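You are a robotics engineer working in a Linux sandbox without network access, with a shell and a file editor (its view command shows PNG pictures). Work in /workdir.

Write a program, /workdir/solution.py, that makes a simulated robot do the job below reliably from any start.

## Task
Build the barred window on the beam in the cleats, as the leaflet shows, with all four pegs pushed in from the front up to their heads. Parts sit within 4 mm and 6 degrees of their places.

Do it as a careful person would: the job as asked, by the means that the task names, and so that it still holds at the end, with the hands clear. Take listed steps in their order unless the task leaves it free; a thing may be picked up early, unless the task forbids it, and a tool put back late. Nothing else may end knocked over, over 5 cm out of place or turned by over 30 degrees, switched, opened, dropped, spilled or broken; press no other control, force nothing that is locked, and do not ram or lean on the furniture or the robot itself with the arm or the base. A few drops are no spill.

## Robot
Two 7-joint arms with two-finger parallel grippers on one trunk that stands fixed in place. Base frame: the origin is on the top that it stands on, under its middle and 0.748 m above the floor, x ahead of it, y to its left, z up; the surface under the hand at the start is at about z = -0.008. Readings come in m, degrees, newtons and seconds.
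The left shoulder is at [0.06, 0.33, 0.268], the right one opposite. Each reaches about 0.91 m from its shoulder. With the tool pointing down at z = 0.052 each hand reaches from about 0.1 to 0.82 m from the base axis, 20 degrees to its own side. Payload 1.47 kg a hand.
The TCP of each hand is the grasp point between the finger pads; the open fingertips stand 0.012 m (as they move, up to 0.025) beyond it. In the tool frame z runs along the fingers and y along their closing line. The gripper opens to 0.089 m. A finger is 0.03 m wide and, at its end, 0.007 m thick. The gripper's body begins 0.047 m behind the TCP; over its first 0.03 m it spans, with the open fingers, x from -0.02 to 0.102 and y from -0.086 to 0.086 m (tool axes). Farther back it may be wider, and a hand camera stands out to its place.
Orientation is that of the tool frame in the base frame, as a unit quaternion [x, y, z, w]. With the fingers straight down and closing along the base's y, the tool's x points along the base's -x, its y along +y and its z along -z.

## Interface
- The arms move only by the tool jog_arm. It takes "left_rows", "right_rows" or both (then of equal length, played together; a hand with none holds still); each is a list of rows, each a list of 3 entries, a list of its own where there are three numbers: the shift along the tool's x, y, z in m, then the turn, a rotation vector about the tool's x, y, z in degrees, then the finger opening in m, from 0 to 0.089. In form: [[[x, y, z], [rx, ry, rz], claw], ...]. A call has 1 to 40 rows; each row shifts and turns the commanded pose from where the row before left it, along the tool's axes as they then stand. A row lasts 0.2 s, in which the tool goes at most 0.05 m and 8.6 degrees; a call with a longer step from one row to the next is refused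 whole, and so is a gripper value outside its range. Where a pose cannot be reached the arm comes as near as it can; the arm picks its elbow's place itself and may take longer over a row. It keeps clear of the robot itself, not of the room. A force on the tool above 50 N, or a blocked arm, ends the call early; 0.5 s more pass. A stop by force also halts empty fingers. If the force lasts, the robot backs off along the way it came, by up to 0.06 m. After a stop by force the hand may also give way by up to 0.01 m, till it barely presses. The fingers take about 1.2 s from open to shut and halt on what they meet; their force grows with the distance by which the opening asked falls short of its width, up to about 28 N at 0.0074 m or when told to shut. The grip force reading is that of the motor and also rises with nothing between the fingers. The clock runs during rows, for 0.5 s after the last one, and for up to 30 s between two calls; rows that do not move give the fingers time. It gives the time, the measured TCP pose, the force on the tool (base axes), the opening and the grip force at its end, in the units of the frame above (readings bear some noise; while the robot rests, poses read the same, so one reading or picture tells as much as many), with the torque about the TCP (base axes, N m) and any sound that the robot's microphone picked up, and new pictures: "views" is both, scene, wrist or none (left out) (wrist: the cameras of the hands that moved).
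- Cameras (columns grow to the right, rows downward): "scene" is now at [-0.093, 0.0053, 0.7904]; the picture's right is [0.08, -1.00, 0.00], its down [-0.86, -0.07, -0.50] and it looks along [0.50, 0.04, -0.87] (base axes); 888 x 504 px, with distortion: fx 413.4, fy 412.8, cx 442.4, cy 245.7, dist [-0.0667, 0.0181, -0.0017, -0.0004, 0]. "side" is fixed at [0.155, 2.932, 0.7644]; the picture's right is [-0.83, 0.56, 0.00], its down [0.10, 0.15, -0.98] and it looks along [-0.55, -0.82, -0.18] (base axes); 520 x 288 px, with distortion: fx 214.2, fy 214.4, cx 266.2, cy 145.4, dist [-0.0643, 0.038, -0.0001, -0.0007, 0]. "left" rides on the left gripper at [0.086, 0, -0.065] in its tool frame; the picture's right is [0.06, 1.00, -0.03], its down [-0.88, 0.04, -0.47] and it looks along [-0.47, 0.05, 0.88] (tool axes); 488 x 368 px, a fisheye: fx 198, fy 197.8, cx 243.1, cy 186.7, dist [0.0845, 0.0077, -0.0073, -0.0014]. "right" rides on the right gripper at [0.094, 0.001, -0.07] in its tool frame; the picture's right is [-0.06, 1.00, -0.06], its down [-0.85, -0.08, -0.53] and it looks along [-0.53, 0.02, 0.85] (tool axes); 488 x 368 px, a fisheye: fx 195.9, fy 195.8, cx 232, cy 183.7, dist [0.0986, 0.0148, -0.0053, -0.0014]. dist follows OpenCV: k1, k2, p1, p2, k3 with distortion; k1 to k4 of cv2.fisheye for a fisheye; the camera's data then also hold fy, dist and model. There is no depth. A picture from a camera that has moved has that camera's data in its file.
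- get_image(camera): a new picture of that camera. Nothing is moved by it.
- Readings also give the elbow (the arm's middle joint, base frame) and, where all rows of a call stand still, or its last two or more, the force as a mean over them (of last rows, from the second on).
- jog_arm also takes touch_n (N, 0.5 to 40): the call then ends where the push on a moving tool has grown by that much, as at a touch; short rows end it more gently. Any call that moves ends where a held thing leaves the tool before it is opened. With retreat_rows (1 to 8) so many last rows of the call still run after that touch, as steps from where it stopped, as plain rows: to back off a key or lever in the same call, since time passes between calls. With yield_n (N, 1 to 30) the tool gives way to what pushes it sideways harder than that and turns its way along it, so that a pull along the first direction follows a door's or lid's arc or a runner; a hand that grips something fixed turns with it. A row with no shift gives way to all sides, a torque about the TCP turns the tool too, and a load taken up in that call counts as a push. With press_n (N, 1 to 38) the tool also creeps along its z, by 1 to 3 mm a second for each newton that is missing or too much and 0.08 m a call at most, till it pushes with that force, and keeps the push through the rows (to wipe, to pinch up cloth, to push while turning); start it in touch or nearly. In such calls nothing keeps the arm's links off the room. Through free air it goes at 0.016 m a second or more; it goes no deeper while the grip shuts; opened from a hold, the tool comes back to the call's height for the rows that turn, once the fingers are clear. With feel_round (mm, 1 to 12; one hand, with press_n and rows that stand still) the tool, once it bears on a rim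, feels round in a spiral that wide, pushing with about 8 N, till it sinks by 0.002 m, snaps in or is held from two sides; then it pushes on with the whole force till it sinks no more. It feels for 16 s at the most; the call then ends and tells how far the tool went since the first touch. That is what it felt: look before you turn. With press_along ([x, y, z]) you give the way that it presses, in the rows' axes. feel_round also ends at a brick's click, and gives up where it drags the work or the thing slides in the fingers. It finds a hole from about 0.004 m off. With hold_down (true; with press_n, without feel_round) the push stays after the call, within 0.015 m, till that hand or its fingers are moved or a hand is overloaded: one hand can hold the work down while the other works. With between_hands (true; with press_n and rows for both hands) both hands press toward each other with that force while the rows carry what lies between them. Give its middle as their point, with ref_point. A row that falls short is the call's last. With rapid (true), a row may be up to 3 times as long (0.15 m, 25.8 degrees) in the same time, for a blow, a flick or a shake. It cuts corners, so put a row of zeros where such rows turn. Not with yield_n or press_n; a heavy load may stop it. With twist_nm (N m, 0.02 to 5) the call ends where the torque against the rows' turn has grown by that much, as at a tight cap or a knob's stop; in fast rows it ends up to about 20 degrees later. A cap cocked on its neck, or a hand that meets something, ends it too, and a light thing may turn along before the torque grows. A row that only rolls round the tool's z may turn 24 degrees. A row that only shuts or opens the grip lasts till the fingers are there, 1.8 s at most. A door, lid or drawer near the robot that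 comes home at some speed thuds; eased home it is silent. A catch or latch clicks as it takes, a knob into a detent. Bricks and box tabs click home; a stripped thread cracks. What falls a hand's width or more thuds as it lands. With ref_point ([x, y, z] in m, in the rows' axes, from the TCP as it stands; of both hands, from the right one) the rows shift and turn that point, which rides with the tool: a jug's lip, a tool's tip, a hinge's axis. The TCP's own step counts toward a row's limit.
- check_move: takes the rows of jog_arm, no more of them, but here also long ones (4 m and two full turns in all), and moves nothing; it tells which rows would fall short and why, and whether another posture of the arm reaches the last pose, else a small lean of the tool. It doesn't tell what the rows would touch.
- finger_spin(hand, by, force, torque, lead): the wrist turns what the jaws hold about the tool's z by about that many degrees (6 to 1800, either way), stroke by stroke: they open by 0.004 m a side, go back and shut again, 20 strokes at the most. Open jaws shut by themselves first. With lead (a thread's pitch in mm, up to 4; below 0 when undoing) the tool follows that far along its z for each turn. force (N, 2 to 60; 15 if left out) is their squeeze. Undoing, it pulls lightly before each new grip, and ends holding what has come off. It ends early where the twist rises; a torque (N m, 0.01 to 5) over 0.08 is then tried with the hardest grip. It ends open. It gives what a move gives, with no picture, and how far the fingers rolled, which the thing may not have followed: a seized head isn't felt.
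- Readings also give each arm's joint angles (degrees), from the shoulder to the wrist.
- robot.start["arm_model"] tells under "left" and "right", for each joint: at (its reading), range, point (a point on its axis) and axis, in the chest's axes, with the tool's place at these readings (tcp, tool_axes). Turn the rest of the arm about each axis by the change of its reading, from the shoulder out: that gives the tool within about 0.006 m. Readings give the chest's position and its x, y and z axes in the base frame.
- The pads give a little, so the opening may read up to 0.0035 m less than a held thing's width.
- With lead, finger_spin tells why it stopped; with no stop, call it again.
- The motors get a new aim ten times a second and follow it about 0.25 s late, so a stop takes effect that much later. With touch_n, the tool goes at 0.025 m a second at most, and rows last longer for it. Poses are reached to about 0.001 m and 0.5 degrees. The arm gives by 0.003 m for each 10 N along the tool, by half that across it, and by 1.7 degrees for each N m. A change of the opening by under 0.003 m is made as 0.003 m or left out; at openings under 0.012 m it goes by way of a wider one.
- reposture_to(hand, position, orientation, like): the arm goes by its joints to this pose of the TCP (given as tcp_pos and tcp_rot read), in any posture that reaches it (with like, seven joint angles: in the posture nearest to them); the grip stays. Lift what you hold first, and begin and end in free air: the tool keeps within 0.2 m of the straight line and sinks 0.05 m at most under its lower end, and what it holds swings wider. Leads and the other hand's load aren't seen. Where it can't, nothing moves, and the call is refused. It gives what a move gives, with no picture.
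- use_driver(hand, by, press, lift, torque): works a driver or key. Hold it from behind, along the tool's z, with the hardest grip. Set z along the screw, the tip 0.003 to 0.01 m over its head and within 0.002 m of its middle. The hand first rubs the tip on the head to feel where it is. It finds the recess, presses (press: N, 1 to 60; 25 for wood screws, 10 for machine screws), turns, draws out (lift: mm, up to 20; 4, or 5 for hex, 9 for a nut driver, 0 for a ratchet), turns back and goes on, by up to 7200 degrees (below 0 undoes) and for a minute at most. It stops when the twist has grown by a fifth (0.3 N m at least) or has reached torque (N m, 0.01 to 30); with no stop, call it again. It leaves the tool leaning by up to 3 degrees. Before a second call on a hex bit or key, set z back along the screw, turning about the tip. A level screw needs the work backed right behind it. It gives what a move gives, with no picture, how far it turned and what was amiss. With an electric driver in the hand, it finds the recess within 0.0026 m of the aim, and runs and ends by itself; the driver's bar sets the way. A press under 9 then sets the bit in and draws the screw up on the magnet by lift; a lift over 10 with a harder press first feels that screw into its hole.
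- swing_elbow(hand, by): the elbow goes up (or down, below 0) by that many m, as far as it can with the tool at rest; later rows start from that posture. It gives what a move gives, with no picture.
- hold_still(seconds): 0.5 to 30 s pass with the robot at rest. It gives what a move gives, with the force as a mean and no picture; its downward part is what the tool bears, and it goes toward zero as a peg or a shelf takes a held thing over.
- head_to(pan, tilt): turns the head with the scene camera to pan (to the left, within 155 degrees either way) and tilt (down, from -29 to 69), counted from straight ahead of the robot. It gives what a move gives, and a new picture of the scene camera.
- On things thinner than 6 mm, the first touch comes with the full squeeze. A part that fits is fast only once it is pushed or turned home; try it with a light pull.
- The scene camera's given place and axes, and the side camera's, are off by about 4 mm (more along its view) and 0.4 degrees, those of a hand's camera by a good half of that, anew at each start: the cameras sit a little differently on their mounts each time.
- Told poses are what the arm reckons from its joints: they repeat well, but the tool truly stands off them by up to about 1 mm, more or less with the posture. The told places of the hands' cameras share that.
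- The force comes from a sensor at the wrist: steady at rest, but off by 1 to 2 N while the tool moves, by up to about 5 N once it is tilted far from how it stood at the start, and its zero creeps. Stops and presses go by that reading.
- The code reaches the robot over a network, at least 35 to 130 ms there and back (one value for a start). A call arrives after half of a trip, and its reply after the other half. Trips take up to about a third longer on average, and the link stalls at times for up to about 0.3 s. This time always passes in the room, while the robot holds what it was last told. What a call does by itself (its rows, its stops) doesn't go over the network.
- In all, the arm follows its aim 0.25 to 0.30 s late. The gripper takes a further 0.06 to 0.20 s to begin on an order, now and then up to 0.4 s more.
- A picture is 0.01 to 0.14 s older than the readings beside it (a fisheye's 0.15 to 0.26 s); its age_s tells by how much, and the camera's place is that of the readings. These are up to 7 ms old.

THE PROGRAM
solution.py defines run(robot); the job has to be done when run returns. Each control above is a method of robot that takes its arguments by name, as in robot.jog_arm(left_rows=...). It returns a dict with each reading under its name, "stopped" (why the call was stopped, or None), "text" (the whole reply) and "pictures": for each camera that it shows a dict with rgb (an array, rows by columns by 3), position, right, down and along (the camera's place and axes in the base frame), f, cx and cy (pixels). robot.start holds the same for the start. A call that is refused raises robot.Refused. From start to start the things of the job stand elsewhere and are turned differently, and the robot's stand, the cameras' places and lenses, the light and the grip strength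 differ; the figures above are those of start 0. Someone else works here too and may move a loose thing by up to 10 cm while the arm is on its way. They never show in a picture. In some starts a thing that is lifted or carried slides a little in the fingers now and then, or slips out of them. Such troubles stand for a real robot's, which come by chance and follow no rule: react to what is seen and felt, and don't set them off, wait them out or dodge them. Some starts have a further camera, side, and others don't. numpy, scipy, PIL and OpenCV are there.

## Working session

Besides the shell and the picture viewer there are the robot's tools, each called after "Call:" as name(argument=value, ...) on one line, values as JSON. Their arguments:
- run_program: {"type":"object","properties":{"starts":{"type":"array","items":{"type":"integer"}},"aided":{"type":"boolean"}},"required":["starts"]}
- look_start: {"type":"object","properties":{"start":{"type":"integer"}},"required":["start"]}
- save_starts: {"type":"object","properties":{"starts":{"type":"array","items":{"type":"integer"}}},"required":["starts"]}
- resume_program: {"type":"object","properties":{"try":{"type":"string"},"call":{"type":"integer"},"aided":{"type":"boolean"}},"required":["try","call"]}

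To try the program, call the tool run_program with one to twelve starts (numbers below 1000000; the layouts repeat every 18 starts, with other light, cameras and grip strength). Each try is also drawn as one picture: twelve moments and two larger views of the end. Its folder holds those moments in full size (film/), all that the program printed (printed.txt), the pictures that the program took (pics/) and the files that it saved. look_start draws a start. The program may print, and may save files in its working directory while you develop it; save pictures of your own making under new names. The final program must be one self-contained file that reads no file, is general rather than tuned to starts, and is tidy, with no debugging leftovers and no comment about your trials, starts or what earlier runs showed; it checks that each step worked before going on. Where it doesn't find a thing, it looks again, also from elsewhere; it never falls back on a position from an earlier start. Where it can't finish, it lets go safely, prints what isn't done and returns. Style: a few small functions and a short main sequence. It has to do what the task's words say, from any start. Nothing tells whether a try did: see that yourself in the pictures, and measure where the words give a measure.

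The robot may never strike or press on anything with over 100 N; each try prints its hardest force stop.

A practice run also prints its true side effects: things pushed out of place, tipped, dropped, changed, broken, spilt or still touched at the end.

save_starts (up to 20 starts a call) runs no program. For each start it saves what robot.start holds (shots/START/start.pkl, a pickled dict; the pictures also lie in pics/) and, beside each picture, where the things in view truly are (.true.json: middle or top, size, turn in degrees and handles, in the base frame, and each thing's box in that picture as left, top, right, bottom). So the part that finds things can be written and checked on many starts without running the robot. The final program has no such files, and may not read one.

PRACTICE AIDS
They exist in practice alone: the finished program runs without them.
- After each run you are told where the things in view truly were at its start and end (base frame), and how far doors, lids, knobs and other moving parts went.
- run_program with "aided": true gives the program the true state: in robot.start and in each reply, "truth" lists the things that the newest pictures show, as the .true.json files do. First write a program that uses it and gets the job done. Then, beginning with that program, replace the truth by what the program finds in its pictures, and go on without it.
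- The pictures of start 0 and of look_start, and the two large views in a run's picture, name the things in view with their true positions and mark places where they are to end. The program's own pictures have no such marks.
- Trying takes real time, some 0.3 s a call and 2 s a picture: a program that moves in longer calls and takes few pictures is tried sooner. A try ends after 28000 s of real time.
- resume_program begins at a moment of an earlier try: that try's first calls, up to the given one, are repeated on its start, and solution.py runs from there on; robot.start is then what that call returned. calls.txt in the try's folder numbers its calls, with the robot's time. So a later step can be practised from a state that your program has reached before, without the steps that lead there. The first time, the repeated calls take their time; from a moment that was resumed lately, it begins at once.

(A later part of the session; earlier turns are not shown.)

Call:
run_program(starts=[161,162,163,164,165,166,167,168,169,170,171])

```text
start 161: the program ran to its end; ended at 2126 s after 1311 calls; force stops 0; side effects: none; picture: runs/057_start161/film.png
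truly, at the start (base frame, m): teak window post middle [0.412, -0.175, 0.024], turned 81.0 degrees; teak window post middle [0.273, -0.296, 0.022], turned -19.0 degrees; grey window bar middle [0.29, 0.606, 0.1], turned -106.0 degrees; grey window bar middle [0.351, 0.601, 0.1], turned 83.0 degrees; grey window bar middle [0.411, 0.597, 0.1], turned -96.0 degrees; grey window bar middle [0.285, 0.541, 0.1], turned -84.0 degrees; grey window bar middle [0.346, 0.536, 0.1], turned 50.0 degrees; grey window bar middle [0.406, 0.531, 0.1], turned 66.0 degrees; black bar collar middle [0.121, 0.069, 0.019], turned 102.0 degrees; black bar collar middle [0.058, 0.227, 0.019], turned -43.0 degrees; black tie strap middle [0.492, 0.375, 0.023], turned -74.0 degrees; black bar collar middle [0.148, -0.13, 0.019], turned -34.0 degrees; black bar collar middle [0.266, -0.129, 0.028], turned -78.0 degrees; black tie strap middle [0.465, 0.09, 0.023], turned 82.0 degrees; teak top beam middle [0.4, 0.24, 0.026], turned 90.0 degrees; bamboo peg middle [0.26, 0.329, 0.015], turned -126.0 degrees
truly, at the end (base frame, m): teak window post middle [0.314, 0.089, 0.114], turned -94.0 degrees; teak window post middle [0.337, 0.396, 0.114], turned 86.0 degrees; grey window bar middle [0.33, 0.302, 0.114], turned -118.0 degrees; grey window bar middle [0.327, 0.262, 0.113], turned -19.0 degrees; grey window bar middle [0.333, 0.342, 0.113], turned -139.0 degrees; grey window bar middle [0.324, 0.222, 0.114], turned -81.0 degrees; grey window bar middle [0.318, 0.142, 0.114], turned 10.0 degrees; grey window bar middle [0.321, 0.182, 0.114], turned 70.0 degrees; black bar collar middle [0.334, 0.342, 0.065], turned 30.0 degrees; black bar collar middle [0.318, 0.143, 0.112], turned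 29.0 degrees; black tie strap middle [0.326, 0.242, 0.135], turned -94.0 degrees; black bar collar middle [0.334, 0.343, 0.112], turned 26.0 degrees; black bar collar middle [0.318, 0.142, 0.065], turned -47.0 degrees; black tie strap middle [0.326, 0.243, 0.088], turned 86.0 degrees; teak top beam middle [0.325, 0.242, 0.203], turned 86.0 degrees; bamboo peg middle [0.305, 0.089, 0.2], turned -94.0 degrees

start 162: the program ran to its end; ended at 1808 s after 1276 calls; force stops 0; side effects: none; picture: runs/057_start162/film.png
truly, at the start (base frame, m): teak window post middle [0.41, -0.361, 0.014], turned 97.0 degrees; teak window post middle [0.457, -0.246, 0.098], turned -16.0 degrees; grey window bar middle [0.192, 0.405, 0.094], turned 6.0 degrees; grey window bar middle [0.251, 0.413, 0.094], turned -21.0 degrees; grey window bar middle [0.311, 0.421, 0.094], turned -139.0 degrees; grey window bar middle [0.2, 0.341, 0.094], turned 45.0 degrees; grey window bar middle [0.26, 0.349, 0.094], turned 179.0 degrees; grey window bar middle [0.32, 0.357, 0.094], turned 177.0 degrees; black bar collar middle [0.186, -0.09, 0.013], turned 59.0 degrees; black bar collar middle [0.226, -0.157, 0.021], turned -131.0 degrees; black tie strap middle [0.432, 0.22, 0.017], turned 113.0 degrees; black bar collar middle [0.245, -0.309, 0.021], turned -7.0 degrees; black bar collar middle [0.29, -0.33, 0.021], turned -52.0 degrees; black tie strap middle [0.467, -0.064, 0.017], turned -74.0 degrees; teak top beam middle [0.381, 0.06, 0.019], turned 99.0 degrees; bamboo peg middle [0.214, 0.146, 0.008], turned -140.0 degrees
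truly, at the end (base frame, m): teak window post middle [0.319, -0.092, 0.108], turned 97.0 degrees; teak window post middle [0.279, 0.211, 0.108], turned 98.0 degrees; grey window bar middle [0.296, 0.079, 0.107], turned -97.0 degrees; grey window bar middle [0.291, 0.119, 0.107], turned -156.0 degrees; grey window bar middle [0.307, 0.0, 0.107], turned 169.0 degrees; grey window bar middle [0.312, -0.039, 0.107], turned 135.0 degrees; grey window bar middle [0.301, 0.04, 0.107], turned 174.0 degrees; black bar collar middle [0.286, 0.159, 0.058], turned 113.0 degrees; black bar collar middle [0.312, -0.039, 0.058], turned -130.0 degrees; black tie strap middle [0.3, 0.06, 0.128], turned 97.0 degrees; black bar collar middle [0.286, 0.159, 0.105], turned 84.0 degrees; black bar collar middle [0.313, -0.039, 0.105], turned -77.0 degrees; black tie strap middle [0.299, 0.06, 0.082], turned -82.0 degrees; teak top beam middle [0.299, 0.059, 0.196], turned 98.0 degrees; bamboo peg middle [0.311, -0.094, 0.192], turned -82.0 degrees; bamboo peg middle [0.27, 0.21, 0.023], turned -83.0 degrees

start 163: the program ran to its end; ended at 2276 s after 1500 calls; force stops 0; side effects: none; picture: runs/057_start163/film.png
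truly, at the start (base frame, m): teak window post middle [0.471, -0.131, 0.022], turned -158.0 degrees; teak window post middle [0.347, -0.284, 0.013], turned -72.0 degrees; grey window bar middle [0.209, 0.535, 0.1], turned 138.0 degrees; grey window bar middle [0.271, 0.536, 0.1], turned 149.0 degrees; grey window bar middle [0.334, 0.537, 0.1], turned -171.0 degrees; grey window bar middle [0.21, 0.468, 0.1], turned 156.0 degrees; grey window bar middle [0.272, 0.469, 0.1], turned -47.0 degrees; grey window bar middle [0.335, 0.47, 0.1], turned 96.0 degrees; black bar collar middle [0.198, -0.049, 0.025], turned 160.0 degrees; black bar collar middle [0.082, -0.033, 0.017], turned 142.0 degrees; black tie strap middle [0.435, 0.317, 0.021], turned 87.0 degrees; black bar collar middle [0.179, -0.242, 0.025], turned 72.0 degrees; black bar collar middle [0.265, -0.187, 0.025], turned 132.0 degrees; black tie strap middle [0.441, 0.024, 0.021], turned -90.0 degrees; teak top beam middle [0.375, 0.17, 0.023], turned 86.0 degrees; bamboo peg middle [0.202, 0.255, 0.012], turned -102.0 degrees
truly, at the end (base frame, m): teak window post middle [0.283, 0.007, 0.115], turned -89.0 degrees; teak window post middle [0.278, 0.324, 0.115], turned 91.0 degrees; grey window bar middle [0.28, 0.227, 0.114], turned 126.0 degrees; grey window bar middle [0.28, 0.186, 0.114], turned 61.0 degrees; grey window bar middle [0.279, 0.269, 0.114], turned 132.0 degrees; grey window bar middle [0.282, 0.103, 0.114], turned 167.0 degrees; grey window bar middle [0.283, 0.062, 0.114], turned -80.0 degrees; grey window bar middle [0.281, 0.145, 0.114], turned 100.0 degrees; black bar collar middle [0.28, 0.269, 0.064], turned -101.0 degrees; black bar collar middle [0.283, 0.062, 0.112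], turned -104.0 degrees; black tie strap middle [0.282, 0.165, 0.136], turned 91.0 degrees; black bar collar middle [0.28, 0.269, 0.112], turned 80.0 degrees; black bar collar middle [0.283, 0.062, 0.064], turned 116.0 degrees; black tie strap middle [0.281, 0.166, 0.088], turned -89.0 degrees; teak top beam middle [0.281, 0.165, 0.206], turned 91.0 degrees; bamboo peg middle [0.269, 0.324, 0.027], turned -89.0 degrees

start 164: the program ran to its end; ended at 1946 s after 1289 calls; force stops 0; side effects: none; picture: runs/057_start164/film.png
truly, at the start (base frame, m): teak window post middle [0.632, -0.382, 0.017], turned -165.0 degrees; teak window post middle [0.369, -0.624, 0.015], turned 102.0 degrees; grey window bar middle [0.213, 0.168, 0.094], turned 120.0 degrees; grey window bar middle [0.271, 0.183, 0.094], turned -12.0 degrees; grey window bar middle [0.329, 0.198, 0.094], turned -158.0 degrees; grey window bar middle [0.229, 0.105, 0.094], turned -68.0 degrees; grey window bar middle [0.287, 0.12, 0.094], turned -99.0 degrees; grey window bar middle [0.345, 0.135, 0.094], turned 156.0 degrees; black bar collar middle [0.236, -0.386, 0.014], turned -61.0 degrees; black bar collar middle [0.369, -0.394, 0.022], turned -76.0 degrees; black tie strap middle [0.476, 0.012, 0.018], turned -84.0 degrees; black bar collar middle [0.409, -0.548, 0.022], turned -127.0 degrees; black bar collar middle [0.459, -0.511, 0.022], turned 158.0 degrees; black tie strap middle [0.541, -0.259, 0.018], turned 105.0 degrees; teak top beam middle [0.442, -0.131, 0.02], turned 103.0 degrees; bamboo peg middle [0.272, -0.091, 0.009], turned -88.0 degrees
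truly, at the end (base frame, m): teak window post middle [0.324, -0.014, 0.108], turned 105.0 degrees; teak window post middle [0.401, -0.309, 0.108], turned 105.0 degrees; grey window bar middle [0.337, -0.065, 0.107], turned 164.0 degrees; grey window bar middle [0.357, -0.142, 0.107], turned -84.0 degrees; grey window bar middle [0.347, -0.104, 0.107], turned -142.0 degrees; grey window bar middle [0.377, -0.219, 0.107], turned -69.0 degrees; grey window bar middle [0.387, -0.258, 0.107], turned -66.0 degrees; grey window bar middle [0.367, -0.181, 0.107], turned 138.0 degrees; black bar collar middle [0.388, -0.257, 0.059], turned -33.0 degrees; black bar collar middle [0.338, -0.065, 0.059], turned -41.0 degrees; black tie strap middle [0.363, -0.161, 0.082], turned -75.0 degrees; black bar collar middle [0.388, -0.258, 0.105], turned -141.0 degrees; black bar collar middle [0.337, -0.065, 0.105], turned -113.0 degrees; black tie strap middle [0.363, -0.162, 0.129], turned 105.0 degrees; teak top beam middle [0.362, -0.161, 0.196], turned 105.0 degrees; bamboo peg middle [0.316, -0.016, 0.024], turned -75.0 degrees

start 165: the program ran to its end; ended at 2142 s after 1485 calls; force stops 0; side effects: none; picture: runs/057_start165/film.png
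truly, at the start (base frame, m): teak window post middle [0.499, -0.454, 0.017], turned 106.0 degrees; teak window post middle [0.487, -0.278, 0.059], turned -80.0 degrees; grey window bar middle [0.189, 0.416, 0.104], turned -82.0 degrees; grey window bar middle [0.25, 0.429, 0.104], turned 103.0 degrees; grey window bar middle [0.311, 0.441, 0.104], turned 136.0 degrees; grey window bar middle [0.202, 0.351, 0.104], turned -72.0 degrees; grey window bar middle [0.263, 0.363, 0.104], turned -174.0 degrees; grey window bar middle [0.324, 0.375, 0.104], turned 15.0 degrees; black bar collar middle [0.292, -0.083, 0.03], turned 152.0 degrees; black bar collar middle [0.198, -0.088, 0.021], turned -15.0 degrees; black tie strap middle [0.451, 0.247, 0.025], turned -80.0 degrees; black bar collar middle [0.297, -0.282, 0.03], turned 165.0 degrees; black bar collar middle [0.319, -0.341, 0.03], turned -179.0 degrees; black tie strap middle [0.505, -0.048, 0.025], turned -79.0 degrees; teak top beam middle [0.411, 0.089, 0.028], turned 100.0 degrees; bamboo peg middle [0.22, 0.135, 0.015], turned -172.0 degrees
truly, at the end (base frame, m): teak window post middle [0.355, -0.088, 0.119], turned 101.0 degrees; teak window post middle [0.293, 0.222, 0.119], turned -79.0 degrees; grey window bar middle [0.304, 0.169, 0.118], turned 176.0 degrees; grey window bar middle [0.32, 0.087, 0.118], turned 26.0 degrees; grey window bar middle [0.312, 0.128, 0.118], turned 116.0 degrees; grey window bar middle [0.328, 0.047, 0.118], turned 51.0 degrees; grey window bar middle [0.345, -0.034, 0.118], turned 146.0 degrees; grey window bar middle [0.336, 0.006, 0.118], turned 18.0 degrees; black bar collar middle [0.345, -0.034, 0.116], turned 178.0 degrees; black bar collar middle [0.304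, 0.169, 0.068], turned 32.0 degrees; black tie strap middle [0.325, 0.067, 0.14], turned -78.0 degrees; black bar collar middle [0.345, -0.034, 0.068], turned -166.0 degrees; black bar collar middle [0.304, 0.169, 0.116], turned -167.0 degrees; black tie strap middle [0.325, 0.068, 0.092], turned -79.0 degrees; teak top beam middle [0.324, 0.067, 0.21], turned -79.0 degrees; bamboo peg middle [0.285, 0.22, 0.206], turned -78.0 degrees

start 166: the program ran to its end; ended at 2184 s after 1487 calls; force stops 0; side effects: none; picture: runs/057_start166/film.png
truly, at the start (base frame, m): teak window post middle [0.369, -0.144, 0.1], turned 141.0 degrees; teak window post middle [0.403, -0.265, 0.019], turned 101.0 degrees; grey window bar middle [0.304, 0.475, 0.096], turned -36.0 degrees; grey window bar middle [0.364, 0.467, 0.096], turned 44.0 degrees; grey window bar middle [0.424, 0.458, 0.096], turned 57.0 degrees; grey window bar middle [0.294, 0.41, 0.096], turned 47.0 degrees; grey window bar middle [0.355, 0.402, 0.096], turned 176.0 degrees; grey window bar middle [0.415, 0.393, 0.096], turned 103.0 degrees; black bar collar middle [0.236, -0.091, 0.023], turned 63.0 degrees; black bar collar middle [0.2, 0.004, 0.023], turned -71.0 degrees; black tie strap middle [0.487, 0.236, 0.018], turned -94.0 degrees; black bar collar middle [0.169, -0.229, 0.023], turned -145.0 degrees; black bar collar middle [0.047, -0.208, 0.014], turned 71.0 degrees; black tie strap middle [0.446, -0.054, 0.018], turned 88.0 degrees; teak top beam middle [0.4, 0.109, 0.021], turned 80.0 degrees; bamboo peg middle [0.255, 0.212, 0.01], turned -87.0 degrees
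truly, at the end (base frame, m): teak window post middle [0.34, 0.261, 0.11], turned -98.0 degrees; teak window post middle [0.296, -0.044, 0.11], turned 82.0 degrees; grey window bar middle [0.326, 0.169, 0.109], turned -53.0 degrees; grey window bar middle [0.321, 0.129, 0.109], turned -26.0 degrees; grey window bar middle [0.315, 0.089, 0.109], turned 42.0 degrees; grey window bar middle [0.304, 0.009, 0.109], turned 127.0 degrees; grey window bar middle [0.31, 0.049, 0.109], turned 100.0 degrees; black bar collar middle [0.305, 0.009, 0.107], turned -17.0 degrees; black bar collar middle [0.333, 0.209, 0.06], turned -18.0 degrees; black tie strap middle [0.319, 0.109, 0.131], turned -98.0 degrees; black bar collar middle [0.305, 0.009, 0.06], turned -139.0 degrees; black tie strap middle [0.319, 0.108, 0.084], turned 82.0 degrees; teak top beam middle [0.318, 0.109, 0.199], turned 82.0 degrees; bamboo peg middle [0.284, -0.043, 0.195], turned -99.0 degrees; window leaflet middle [0.661, -0.015, 0.126], turned -99.0 degrees

start 167: the program ran to its end; ended at 1951 s after 1210 calls; force stops 0; side effects: none; picture: runs/057_start167/film.png
truly, at the start (base frame, m): teak window post middle [0.621, -0.362, 0.02], turned -165.0 degrees; teak window post middle [0.615, -0.597, 0.02], turned 125.0 degrees; grey window bar middle [0.201, 0.18, 0.1], turned -86.0 degrees; grey window bar middle [0.261, 0.195, 0.1], turned 142.0 degrees; grey window bar middle [0.321, 0.211, 0.1], turned -160.0 degrees; grey window bar middle [0.217, 0.115, 0.1], turned 6.0 degrees; grey window bar middle [0.277, 0.131, 0.1], turned 177.0 degrees; grey window bar middle [0.337, 0.146, 0.1], turned 178.0 degrees; black bar collar middle [0.243, -0.316, 0.005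], turned -75.0 degrees; black bar collar middle [0.413, -0.472, 0.026], turned -81.0 degrees; black tie strap middle [0.468, 0.028, 0.021], turned 110.0 degrees; black bar collar middle [0.359, -0.564, 0.026], turned -9.0 degrees; black bar collar middle [0.174, -0.553, 0.017], turned -104.0 degrees; black tie strap middle [0.544, -0.258, 0.021], turned 96.0 degrees; teak top beam middle [0.439, -0.138, 0.024], turned 105.0 degrees; bamboo peg middle [0.256, -0.109, 0.012], turned -128.0 degrees
truly, at the end (base frame, m): teak window post middle [0.315, -0.008, 0.114], turned 105.0 degrees; teak window post middle [0.394, -0.313, 0.114], turned 105.0 degrees; grey window bar middle [0.339, -0.101, 0.113], turned -42.0 degrees; grey window bar middle [0.349, -0.14, 0.113], turned 99.0 degrees; grey window bar middle [0.328, -0.061, 0.113], turned -159.0 degrees; grey window bar middle [0.37, -0.22, 0.113], turned 38.0 degrees; grey window bar middle [0.38, -0.26, 0.113], turned -153.0 degrees; grey window bar middle [0.359, -0.18, 0.113], turned -167.0 degrees; black bar collar middle [0.381, -0.26, 0.111], turned 170.0 degrees; black bar collar middle [0.329, -0.06, 0.064], turned -29.0 degrees; black tie strap middle [0.355, -0.16, 0.088], turned 104.0 degrees; black bar collar middle [0.381, -0.259, 0.064], turned 16.0 degrees; black bar collar middle [0.329, -0.061, 0.111], turned -120.0 degrees; black tie strap middle [0.355, -0.161, 0.135], turned 105.0 degrees; teak top beam middle [0.354, -0.16, 0.205], turned 105.0 degrees; bamboo peg middle [0.306, -0.01, 0.201], turned -76.0 degrees

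start 168: the program ran to its end; ended at 2214 s after 1449 calls; force stops 0; side effects: none; picture: runs/057_start168/film.png
truly, at the start (base frame, m): teak window post middle [0.168, -0.124, 0.102], turned 113.0 degrees; teak window post middle [0.24, -0.256, 0.017], turned -105.0 degrees; grey window bar middle [0.474, 0.46, 0.097], turned 109.0 degrees; grey window bar middle [0.527, 0.425, 0.097], turned 98.0 degrees; grey window bar middle [0.58, 0.391, 0.097], turned 114.0 degrees; grey window bar middle [0.437, 0.403, 0.097], turned -46.0 degrees; grey window bar middle [0.49, 0.368, 0.097], turned -70.0 degrees; grey window bar middle [0.542, 0.333, 0.097], turned -26.0 degrees; black bar collar middle [0.148, 0.048, 0.021], turned 160.0 degrees; black bar collar middle [0.102, -0.039, 0.021], turned 98.0 degrees; black tie strap middle [0.54, 0.146, 0.016], turned -108.0 degrees; black bar collar middle [0.022, -0.164, 0.021], turned 34.0 degrees; black tie strap middle [0.377, -0.103, 0.016], turned 58.0 degrees; teak top beam middle [0.397, 0.062, 0.019], turned 57.0 degrees; bamboo peg middle [0.312, 0.224, 0.007], turned -121.0 degrees; bamboo peg middle [0.276, 0.173, 0.007], turned -58.0 degrees
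truly, at the end (base frame, m): teak window post middle [0.415, 0.242, 0.111], turned -123.0 degrees; teak window post middle [0.238, -0.026, 0.111], turned -123.0 degrees; grey window bar middle [0.361, 0.161, 0.11], turned 103.0 degrees; grey window bar middle [0.338, 0.126, 0.11], turned 11.0 degrees; grey window bar middle [0.384, 0.196, 0.11], turned 18.0 degrees; grey window bar middle [0.314, 0.091, 0.11], turned -28.0 degrees; grey window bar middle [0.268, 0.021, 0.11], turned -110.0 degrees; grey window bar middle [0.291, 0.056, 0.11], turned -24.0 degrees; black bar collar middle [0.384, 0.196, 0.06], turned 163.0 degrees; black bar collar middle [0.269, 0.021, 0.06], turned 152.0 degrees; black tie strap middle [0.326, 0.107, 0.133], turned -123.0 degrees; black bar collar middle [0.384, 0.196, 0.108], turned -61.0 degrees; black bar collar middle [0.269, 0.02, 0.108], turned 82.0 degrees; black tie strap middle [0.326, 0.108, 0.084], turned 57.0 degrees; teak top beam middle [0.326, 0.108, 0.204], turned 57.0 degrees; bamboo peg middle [0.23, -0.021, 0.2], turned -124.0 degrees

start 169: the program ran to its end; ended at 2641 s after 1557 calls; force stops 0; side effects: none; picture: runs/057_start169/film.png
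truly, at the start (base frame, m): teak window post middle [0.391, -0.614, 0.022], turned 84.0 degrees; teak window post middle [0.131, -0.591, 0.02], turned 52.0 degrees; grey window bar middle [0.277, 0.222, 0.104], turned -73.0 degrees; grey window bar middle [0.339, 0.215, 0.104], turned -30.0 degrees; grey window bar middle [0.402, 0.209, 0.104], turned 23.0 degrees; grey window bar middle [0.27, 0.154, 0.104], turned 104.0 degrees; grey window bar middle [0.332, 0.148, 0.104], turned 176.0 degrees; grey window bar middle [0.395, 0.141, 0.104], turned -151.0 degrees; black bar collar middle [0.216, -0.357, 0.028], turned -83.0 degrees; black bar collar middle [0.227, -0.32, 0.028], turned -89.0 degrees; black tie strap middle [0.472, -0.023, 0.023], turned -85.0 degrees; black bar collar middle [0.173, -0.543, 0.028], turned -35.0 degrees; black bar collar middle [0.222, -0.548, 0.028], turned 19.0 degrees; black tie strap middle [0.441, -0.323, 0.023], turned -95.0 degrees; teak top beam middle [0.396, -0.17, 0.026], turned 87.0 degrees; bamboo peg middle [0.238, -0.071, 0.015], turned -160.0 degrees
truly, at the end (base frame, m): teak window post middle [0.319, 0.003, 0.118], turned 84.0 degrees; teak window post middle [0.286, -0.315, 0.118], turned 84.0 degrees; grey window bar middle [0.314, -0.053, 0.117], turned -58.0 degrees; grey window bar middle [0.305, -0.136, 0.117], turned -81.0 degrees; grey window bar middle [0.309, -0.094, 0.117], turned 9.0 degrees; grey window bar middle [0.3, -0.177, 0.117], turned 101.0 degrees; grey window bar middle [0.292, -0.26, 0.117], turned -141.0 degrees; grey window bar middle [0.296, -0.218, 0.117], turned -148.0 degrees; black bar collar middle [0.314, -0.053, 0.115], turned 19.0 degrees; black bar collar middle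 [0.293, -0.26, 0.115], turned -44.0 degrees; black tie strap middle [0.303, -0.156, 0.091], turned -96.0 degrees; black bar collar middle [0.292, -0.26, 0.067], turned 5.0 degrees; black bar collar middle [0.314, -0.053, 0.067], turned -86.0 degrees; black tie strap middle [0.303, -0.157, 0.14], turned -96.0 degrees; teak top beam middle [0.303, -0.156, 0.21], turned 84.0 degrees; bamboo peg middle [0.277, -0.314, 0.03], turned -96.0 degrees

start 170: the program ran to its end; ended at 1957 s after 1312 calls; force stops 0; side effects: none; picture: runs/057_start170/film.png
truly, at the start (base frame, m): teak window post middle [0.373, -0.156, 0.062], turned 99.0 degrees; teak window post middle [0.354, -0.213, 0.111], turned 18.0 degrees; grey window bar middle [0.279, 0.592, 0.107], turned 37.0 degrees; grey window bar middle [0.343, 0.591, 0.107], turned -171.0 degrees; grey window bar middle [0.407, 0.589, 0.107], turned 10.0 degrees; grey window bar middle [0.277, 0.523, 0.107], turned 69.0 degrees; grey window bar middle [0.341, 0.522, 0.107], turned -157.0 degrees; grey window bar middle [0.405, 0.52, 0.107], turned 67.0 degrees; black bar collar middle [0.065, 0.099, 0.021], turned 64.0 degrees; black bar collar middle [0.227, -0.001, 0.03], turned 89.0 degrees; black tie strap middle [0.503, 0.357, 0.025], turned -82.0 degrees; black bar collar middle [0.244, -0.127, 0.03], turned -129.0 degrees; black bar collar middle [0.21, -0.197, 0.03], turned -80.0 degrees; black tie strap middle [0.495, 0.056, 0.025], turned 95.0 degrees; teak top beam middle [0.431, 0.216, 0.028], turned 88.0 degrees; bamboo peg middle [0.254, 0.307, 0.016], turned -72.0 degrees
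truly, at the end (base frame, m): teak window post middle [0.34, 0.374, 0.121], turned -91.0 degrees; teak window post middle [0.331, 0.05, 0.121], turned 88.0 degrees; grey window bar middle [0.337, 0.275, 0.12], turned 19.0 degrees; grey window bar middle [0.336, 0.233, 0.12], turned 102.0 degrees; grey window bar middle [0.338, 0.318, 0.12], turned -35.0 degrees; grey window bar middle [0.335, 0.191, 0.12], turned 71.0 degrees; grey window bar middle [0.333, 0.106, 0.12], turned 162.0 degrees; grey window bar middle [0.333, 0.148, 0.12], turned 70.0 degrees; black bar collar middle [0.338, 0.318, 0.118], turned -48.0 degrees; black bar collar middle [0.338, 0.318, 0.069], turned 154.0 degrees; black tie strap middle [0.336, 0.212, 0.143], turned -91.0 degrees; black bar collar middle [0.333, 0.106, 0.069], turned -74.0 degrees; black bar collar middle [0.334, 0.107, 0.118], turned -64.0 degrees; black tie strap middle [0.336, 0.213, 0.094], turned 89.0 degrees; teak top beam middle [0.335, 0.212, 0.215], turned 89.0 degrees; bamboo peg middle [0.331, 0.374, 0.031], turned -91.0 degrees

start 171: the program ran to its end; ended at 3098 s after 2038 calls; force stops 1, the hardest at 71 N; side effects: none; picture: runs/057_start171/film.png
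truly, at the start (base frame, m): teak window post middle [0.555, -0.537, 0.112], turned -37.0 degrees; teak window post middle [0.565, -0.628, 0.112], turned -97.0 degrees; grey window bar middle [0.196, 0.119, 0.107], turned 175.0 degrees; grey window bar middle [0.259, 0.134, 0.107], turned 56.0 degrees; grey window bar middle [0.322, 0.149, 0.107], turned 144.0 degrees; grey window bar middle [0.212, 0.051, 0.107], turned -96.0 degrees; grey window bar middle [0.275, 0.066, 0.107], turned -93.0 degrees; grey window bar middle [0.338, 0.081, 0.107], turned -24.0 degrees; black bar collar middle [0.303, -0.434, 0.029], turned 107.0 degrees; black bar collar middle [0.326, -0.378, 0.029], turned 1.0 degrees; black tie strap middle [0.47, -0.048, 0.024], turned -58.0 degrees; black bar collar middle [0.386, -0.636, 0.029], turned 8.0 degrees; black bar collar middle [0.325, -0.632, 0.029], turned 42.0 degrees; black tie strap middle [0.545, -0.348, 0.024], turned -72.0 degrees; teak top beam middle [0.441, -0.221, 0.027], turned 106.0 degrees; bamboo peg middle [0.246, -0.18, 0.015], turned -36.0 degrees
truly, at the end (base frame, m): teak window post middle [0.315, -0.079, 0.122], turned 103.0 degrees; teak window post middle [0.392, -0.398, 0.122], turned -76.0 degrees; grey window bar middle [0.339, -0.176, 0.121], turned -140.0 degrees; grey window bar middle [0.349, -0.218, 0.121], turned 100.0 degrees; grey window bar middle [0.329, -0.134, 0.121], turned 160.0 degrees; grey window bar middle [0.359, -0.259, 0.121], turned -93.0 degrees; grey window bar middle [0.379, -0.342, 0.121], turned -121.0 degrees; grey window bar middle [0.369, -0.301, 0.121], turned -31.0 degrees; black bar collar middle [0.33, -0.135, 0.069], turned 123.0 degrees; black bar collar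 middle [0.38, -0.342, 0.119], turned 38.0 degrees; black tie strap middle [0.355, -0.238, 0.094], turned -76.0 degrees; black bar collar middle [0.33, -0.135, 0.119], turned 80.0 degrees; black bar collar middle [0.38, -0.342, 0.069], turned 142.0 degrees; black tie strap middle [0.355, -0.239, 0.144], turned -76.0 degrees; teak top beam middle [0.354, -0.239, 0.216], turned 104.0 degrees; bamboo peg middle [0.306, -0.081, 0.213], turned -76.0 degrees
```

```bash
cd /workdir; for d in runs/056_* runs/057_*; do echo "$d printed: [$(cat $d/printed.txt)] pics $(ls $d/pics/*.png | wc -l)"; done; ls runs/057_start171/film; grep -v "jog_arm$" runs/057_start171/calls.txt | awk '{$1="";$2="";print}' | sort | uniq -c; cat runs/057_start171/pics/$(ls runs/057_start171/pics | grep json | sort -n | tail -1); echo; wc -l src/*.py; cat src/i_work.py
```

```text
runs/056_start160 printed: [] pics 183
runs/057_start161 printed: [] pics 161
runs/057_start162 printed: [] pics 158
runs/057_start163 printed: [] pics 175
runs/057_start164 printed: [] pics 163
runs/057_start165 printed: [] pics 195
runs/057_start166 printed: [] pics 164
runs/057_start167 printed: [] pics 163
runs/057_start168 printed: [] pics 188
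runs/057_start169 printed: [] pics 213
runs/057_start170 printed: [] pics 162
runs/057_start171 printed: [] pics 212
00_0s.png
01_68s.png
02_117s.png
03_274s.png
04_526s.png
05_809s.png
06_1004s.png
07_1400s.png
08_1912s.png
09_2482s.png
10_2752s.png
11_3098s.png
    357   s check_move
    208   s get_image
    115   s reposture_to
{"position": [0.2358, -0.4871, 0.2949], "right": [0.0251, -0.9993, -0.0277], "down": [-0.7095, 0.0017, -0.7047], "along": [0.7042, 0.0374, -0.709], "f": 201.9, "cx": 241.7, "cy": 187.4, "fy": 201.8, "dist": [0.0856, 0.0122, -0.0056, -0.0016], "model": "fisheye", "age_s": 0.203}
   160 src/a_geom.py
    94 src/b_kin.py
   160 src/c_shapes.py
   253 src/d_vision.py
   159 src/e_arm.py
   287 src/f_site.py
   169 src/g_survey.py
   192 src/h_plan.py
   300 src/i_work.py
   240 src/k_main.py
  2014 total


# ---------------------------------------------------------------- handling a part

def delivery(arm, start, end, place):
    """Some postures that an arm passes on its way to a place, where it has the posture end."""
    return np.vstack([np.linspace(start, arm.chain.shifted(end, (place.entry + place.hover) * place.out), 4), end])


def take(site, plan):
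    """Looks at a part once more, grips it and lifts it."""
    arm, part, up = plan.arm, plan.part, approach(plan.part, plan.part.pose @ plan.take)
    onward = delivery(arm, arm.chain.shifted(plan.q_take, up), plan.q_give, plan.place)
    make_room(site, arm, np.vstack([plan.q_take, onward]))
    arm.grip(plan.grip.opening)
    travel(site, arm, pose(up) @ part.pose @ plan.take, plan.q_take)
    views = [site.view(arm)]
    log("pic"); was = part.pose
    score = confirm(part, views, site.parts(part), level(part, (3, 3, 0.5), (0.2, 0.2, 3)), reaches=FAR)
    log("take", part.kind, round(score, 2), ((part.pose - was)[:3, 3] * 1000).round(1), round(apart(was, part.pose)[1], 1)); dump(views, [part], "t")
    if score < (0.2 if part.kind in ("peg", "bar", "collar") else 0.3):
        site.lose(part, doubted=True)
        raise Trouble(f"a {part.kind} is no longer where it was")
    arm.glide(pose(up) @ part.pose @ plan.take)
    if not arm.feel(-up, 6, 0.004):
        arm.move(shift(z=0.001) @ arm.aim)
    if apart(arm.pose, part.pose @ plan.take)[0] < 0.005:
        arm.grip(0)
    if not -0.004 < arm.opening - plan.grip.width < 0.003:
        arm.grip(plan.grip.opening)
        arm.feel(up, 10, 0.005)
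        site.lose(part, doubted=True)
        raise Trouble(f"the fingers missed a {part.kind}")
    offset = (inverse(arm.pose) @ part.pose @ plan.take)[:3, 3]
    arm.load, arm.hold = part, pose(offset * (1, 0, 1)) @ inverse(plan.give)
    arm.glide(shift(z=stand_off(part)) @ arm.aim, step=0.012)


def let_go(arm, away):
    """Opens the fingers a little, draws them back and takes the hand away from its load. Gives that part."""
    part, arm.load = arm.load, None
    part.pose = arm.pose @ arm.hold
    arm.grip(min(arm.opening + LET_GO, WIDE))
    back = arm.aim @ shift(z=-0.013)
    arm.move(back, back, pose(away) @ back, step=0.012, rest=1)
    return part


def bring(site, arm, place, doubt=0.0):
    """Carries the load, as it is now held, to a little way outside a place. Gives the posture for letting go."""
    gives, other = SPINS[arm.load.kind] @ inverse(arm.hold), site.other(arm)
    _, postures, costs = rate_gives(Space(site, arm, site.obstacles()), place, gives, arm.opening)
    costs += 0.08 * np.abs(postures - arm.q).max(-1) + RANDOM.uniform(0, doubt, costs.shape)
    for i, j in best_few(costs, postures):
        with suppress(NoWay):
            arm.hold, coming = inverse(gives[i]), delivery(arm, arm.q, postures[i, j], place)
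            if ball_gaps(arm.balls(coming), other.balls(other.q[None])).min() < 0.12:
                with suppress(NoWay):
                    stand_aside(site, other, coming)
            travel(site, arm, outside(place, gives[i], place.hover), postures[i, j])
            return postures[i, j]
    raise NoWay(f"the {arm.load.kind} can't be brought to its place as it is held")


def set_down(site, arm, place):
    """Lets the load go where it touches the ground. At a place with leeway it falls, and has to be looked for."""
    bring(site, arm, place)
    arm.feel(-(place.hover + 0.01) * Z, 4, 0.002)
    part = let_go(arm, stand_off(arm.load) * Z)
    if place.leeway:
        site.lose(part)


def put_aside(site, arm):
    """Sets the load down wherever there is room for it, as flat as the hand allows."""
    tools = turn(Y, np.arange(90, 271, 2))
    rests, hands = tools @ arm.hold, tools[:, None] @ arm.hand(arm.opening + LET_GO)
    feet = np.minimum(carry(rests, arm.load.corners)[..., 2].min(1), carry(hands, CORNERS)[..., 2].min((1, 2)) - 0.002)
    heights = carry(rests, arm.load.corners)[..., 2].mean(1) - feet + 0.005 * tools[:, 2, 2]
    for rest in rests[np.argsort(heights)[[0, 3, 8, 15, 25]], :3, :3]:
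        for spot in free_spots(site, arm.load, pose(rotation=rest))[:15]:
            with suppress(NoWay):
                return set_down(site, arm, Place(spot, leeway=0.02))
    raise NoWay(f"there is no room to set a {arm.load.kind} down")


# ---------------------------------------------------------------- fitting a part in

def unslid(arm, holds):
    """The holds; those of a bar without any slide along it, which pictures hardly show."""
    slides = ((inverse(holds) - inverse(arm.hold)) @ shift(z=0.01))[..., 2:3, 3]
    return holds @ pose(slides * Z * (arm.load.kind == "bar"))


def possible(site, arm, holds):
    """Those of the holds in which the load is between the pads and reaches into no other part."""
    pads = shift(z=fingertip(arm.opening)) @ box((-0.014, 0.014), (-0.001, 0.001), (-0.04, 0))[None]
    loads = holds[:, None] @ arm.load.solids
    return holds[(clearance(loads, pads, 0.001) < 0) & (clearance(arm.pose @ loads, site.solids(), 0.0) > -0.004)]


def slid_holds(site, arm, hold, views):
    """The likeliest ways in which the load may have slid or turned between the fingers."""
    holds = hold[None]
    for children, scatter in ((6000, 1), (80, 0.25), (80, 0.1)):
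        steps = RANDOM.normal(0, scatter, (len(holds), children, 6)) * spread((10, 0, 13), (0, 14, 0))
        brood = (twist(steps * RANDOM.choice([0.1, 1], steps.shape)) @ holds[:, None]).reshape(-1, 4, 4)
        brood = np.vstack([hold[None], possible(site, arm, unslid(arm, brood))])
        holds = brood[np.argsort(-sum(view.scores(arm.load.edges[::2], arm.pose @ brood, 0) for view in views))]
        holds = holds[np.sort(np.unique(np.floor(holds[:, (0, 2), 3] / 0.008), axis=0, return_index=True)[1])[:25]]
    return [hold, *holds[:4]]


def play(site, part):
    """A built-in part's freedom to sway about the bottom beam."""
    foot = pose(part.centre * (1, 1, 0) + site.point(0, 0, 0.03) * Z, site.beam.pose[:3, :3])
    return foot, {"beam": spread(0, 0), "top beam": spread(1, 0.3)}.get(part.kind, spread((0.3, 0.3, 0.5), 0.5))


def fit_beside(site, part, freedom, mates, views, evidence):
    """Fits a part together with the bottom beam and its mates. Gives its support and the mates as seen."""
    seen = [mate.moved(mate.pose) for mate in (site.beam, *mates)]
    free = [(part, *freedom)] + [(mate, *play(site, mate)) for mate in seen]
    return fit(free, views, site.parts(part, site.beam, *mates), FAR, sway=2.5, evidence=evidence)[0], seen[1:]


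def sight_in(site, arm, place):
    """Sees with both hands' cameras how the load is held. Gives the seat, shifted to where its mates' tops are."""
    def trial(guess):
        load, freedom = arm.load.moved(arm.pose @ guess), (arm.pose, spread((3, 1, 3), (0.7, 4, 0.7)))
        support, mates = fit_beside(site, load, freedom, place.mates, views, evidence)
        slid = np.abs(carry(load.pose - expected.pose, load.corners)).max()
        return support - min(0.1, 8 * slid), inverse(arm.pose) @ load.pose, mates

    views, hold, expected = [site.view(arm), site.view(site.other(arm))], arm.hold, arm.load.moved(arm.pose @ arm.hold)
    evidence = in_sight(expected, views)
    for _ in range(2):
        support, hold, mates = best(map(trial, slid_holds(site, arm, hold, views)))
    mouth = shift(*place.seat[:2, 3], site.point(0, 0, 0.21)[2])
    drifts = [(mate.pose @ inverse(was.pose) @ mouth - mouth)[:3, 3] for mate, was in zip(mates, place.mates)]
    note(site, views, [arm.load.moved(arm.pose @ hold), site.beam, *mates], arm, arm.load.moved(arm.pose @ hold), support, [], np.array(drifts or [0 * Z]))
    if support < 0.28:
        raise Trouble(f"the {arm.load.kind} can't be made out in the hand")
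    arm.hold = unslid(arm, hold)
    return pose(np.mean(drifts or [0 * Z], 0)) @ place.seat


def feel_length(arm, place):
    """Finds how far a bar has slid along itself, by touching the beam beside its hole with it."""
    on_beam = place.seat @ shift(y=np.copysign(0.016, -place.seat[:3, 1] @ arm.pose[:3, 2]), z=place.entry)
    arm.glide(shift(z=place.hover) @ on_beam @ inverse(arm.hold), rest=1)
    if not arm.feel(-(place.hover + 0.03) * Z, 4, 0.002):
        log("length", round(1000 * (inverse(arm.pose @ arm.hold) @ on_beam)[2, 3], 1))
        arm.hold = arm.hold @ shift(z=(inverse(arm.pose @ arm.hold) @ on_beam)[2, 3])
    arm.glide(shift(z=0.008) @ arm.aim)


def watch(site, arm, place, posture):
    """Takes the other hand's camera to where it sees the load meet its place, across the first camera's view."""
    length = np.ptp(arm.load.corners @ place.seat[:3, :3].T @ place.out)
    points = place.mouth + np.outer((0.01, 0, place.hover, place.hover + 0.3 * length), place.out)
    across = unit(np.cross(place.out, place.mouth - (arm.aim @ arm.mount)[:3, 3]))
    aim_camera(site, site.other(arm), points, 0.11 + 0.7 * arm.load.corners.max(), np.outer(SIDES, across) - 0.3 * Z,
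               posture[None])


def line_up(site, arm, place, aside):
    """Brings the load in line with its place, or a little aside, just outside it.

    Gives the tool's pose for letting go, or None if the load has slid too far for the hand to stay where it is.
    """
    tool = place.seat @ inverse(arm.hold)
    for look in range(3):
        seat = pose(aside) @ sight_in(site, arm, place)
        if arm.load.kind == "peg":  # it may stay a little rolled
            arm.hold = arm.hold @ turn(Y, np.clip(np.degrees(rotvec(inverse(arm.pose @ arm.hold) @ seat)[1]), -4, 4))
        before, tool = tool, seat @ inverse(arm.hold)
        if np.any(np.greater(apart(before, tool), (0.015, 5))):
            return None
        if arm.load.kind == "bar" and not look:
            feel_length(arm, place)
        give, space = inverse(arm.hold), Space(site, arm, site.obstacles())
        releases, _, costs = rate_gives(space, place._replace(seat=seat), give[None], arm.opening)
        if np.isinf(costs).all():
            return None
        goal = outside(place._replace(seat=seat), give, 0.008)
        distance, degrees = apart(arm.pose @ arm.hold, goal @ arm.hold)
        arm.glide(goal, rest=2)
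        if distance < 0.004 and degrees < 2:
            break
    return pose(releases[0] * place.out) @ seat @ give


def comb(arm):
    """Sets a strap lightly on the bars and circles it, which draws leaning bars under their holes."""
    if not arm.feel(-0.012 * Z, 2, 0.002):
        share = np.linspace(0, 1, 37)
        circles = 0.005 * np.sin(np.pi * share[:, None]) ** 0.7 * turn(Z, 1080 * share)[:, :3, 0]
        arm.move(*pose(circles - 0.001 * Z) @ arm.aim, touch_n=7)
        arm.feel(-0.003 * Z, 1, 0.001)


def slide_in(arm, place, goal, force):
    """Pushes the load in toward the tool's goal. Tells whether it is far enough in to be let go."""
    if apart(arm.aim, goal)[1] > 1:  # a hand that has veered comes round as the peg's tip enters
        to_go = ((arm.aim - goal) @ arm.hold)[:3, 3] @ place.out
        arm.move(pose((to_go - 0.011) * place.out) @ goal, step=0.002, touch_n=6)
    arm.push(((goal - arm.pose)[:3, 3] @ place.out - 0.001) * place.out, force, TORQUES.get(arm.load.kind, np.inf))
    out = out_and_aside(arm.pose @ arm.hold, place)[0]
    log("out", round(out * 1000, 1), "of", round(place.entry * 1000), "goal", round((goal @ arm.hold - place.seat)[:3, 3] @ place.out * 1000), force)
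    return out < place.leeway + SLACK


def put_in(site, arm, place):
    """Carries the load to its place and fits it in under the eye of the other hand. One that won't go in is kept."""
    for attempt in range(5):
        posture = bring(site, arm, place, 0.2 * attempt)
        try:
            watch(site, arm, place, posture)
        except NoWay:
            log("NO WATCHER")
            if attempt < 2:
                arm.refused = np.vstack([arm.refused, posture])
                continue
        goal = line_up(site, arm, place, np.cross(place.out, RANDOM.normal(0, 0.0004 * attempt, 3)))
        if goal is not None:
            before = arm.aim
            if attempt and arm.load.kind == "strap":
                comb(arm)
            if slide_in(arm, place, goal, FORCES[arm.load.kind] + attempt):
                return site.lose(let_go(arm, stand_off(arm.load) * place.out))
            given_way = np.cross(place.out, np.cross((arm.aim - goal)[:3, 3], place.out))
            arm.glide(pose(given_way) @ before, step=0.005)  # straight back, so that no mate is pulled along


def point_at(site, part, point, run_up, stroke):
    """Takes shut fingertips to where a run-up leads to a point, with room for a stroke after. Gives that arm."""
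    spin, tilt, roll = grid(range(0, 360, 5), (10, 25, 35, 45, 60, 70, 76, 81, 85), range(0, 360, 90)).T
    outward = pose(rotation=Rotation.align_vectors(unit(run_up), Z)[0].as_matrix())
    turned = outward @ turn(Z, spin) @ turn(Y, 180 - tilt) @ turn(Z, roll)
    tips = carry(turned, CORNERS * (0.014, 0.006, 0) + (fingertip(0) - 0.003) * Z)
    leading = tips @ unit(run_up) < (tips @ unit(run_up)).min(1, keepdims=True) + 1e-4
    tools, choices = pose(point - tips.mean(1, where=leading[..., None])) @ turned, []
    for arm in site.arms:
        space = Space(site, arm, site.obstacles(part))
        postures, costs = space.rate(tools, arm.hand(0), 0.001, pose(run_up) @ tools, pose(stroke) @ tools)
        costs += (tilt[:, None] / 80) ** 2 + RANDOM.uniform(0, 0.2, costs.shape)
        choices += [(costs[i, j], arm, pose(run_up) @ tools[i], postures[i, j]) for i, j in best_few(costs, postures)]
    for cost, arm, goal, posture in sorted(choices, key=lambda choice: choice[0]):
        with suppress(NoWay):
            log("PUSH", arm.name, round(cost, 1), (inverse(site.beam.pose) @ goal)[:3, (0, 2)].T.round(2))
            make_room(site, arm, posture[None])
            arm.grip(0)
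            travel(site, arm, goal, posture, part.boxes())
            return arm
    raise NoWay(f"the {part.kind} can't be reached")


def press_home(site, part, place, force):
    """Pushes a part the rest of its way with the tips of shut fingers, with about that force at most."""
    face = place.seat[:3, 3] + (part.corners @ place.seat[:3, :3].T @ place.out).max() * place.out
    run_up = ((part.centre - place.seat[:3, 3]) @ place.out + 0.012) * place.out
    arm = point_at(site, part, face, run_up, 0 * Z)
    before = arm.aim
    arm.push(-run_up - 0.016 * place.out, force)
    arm.glide(before, step=0.01)


def drag(site, part, stroke):
    """Drags a part along under the tips of shut fingers."""
    top = RANDOM.choice(carry(part.pose, part.spine(5)[1:4])) + np.ptp(part.corners, axis=0).min() / 2 * Z
    arm = point_at(site, part, top, 0.035 * Z, stroke)
    arm.feel(-0.039 * Z, 3, 0.002)
    arm.feel(-0.001 * Z, 12)
    arm.feel(stroke, 8)
    arm.glide(shift(z=0.035) @ arm.aim, step=0.012)


def shove(site, part, stroke):
    """Pushes a part along by its rear end with the tips of shut fingers."""
    way, spine = unit(stroke), carry(part.pose, part.spine(21))
    end = spine[(spine @ way).argmin()]
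    run_up = (((carry(part.pose, part.corners) - end) @ way).min() - 0.008) * way
    arm = point_at(site, part, end, run_up, stroke)
    before = arm.aim
    arm.feel(stroke - run_up, 6)
    arm.glide(before, step=0.01)


def dislodge(site, part):
    """Shoves or drags a part a little way off the things beside it."""
    things = site.obstacles(part)
    strokes = RANDOM.uniform(0.025, 0.06) * (site.beam.pose @ turn(Z, np.arange(0, 360, 15)))[:, :3, 0]
    heights = carry(things, CORNERS)[..., 2].max(1) - carry(part.pose, part.corners)[:, 2].min()
    moved = np.array([swept(part.cores(), stroke)[len(part.solids):] for stroke in strokes])
    room = clearance(moved, things[heights > 0.02], 0.15) + 5 * clearance(moved, things[heights > 0.003], 0.002)
    strokes = strokes[np.argsort(RANDOM.uniform(0, 0.004, len(room)) - room)[:13]]
    for move, stroke in product(RANDOM.permutation([shove, drag]), strokes):
        with suppress(NoWay):
            return move(site, part, stroke)
```

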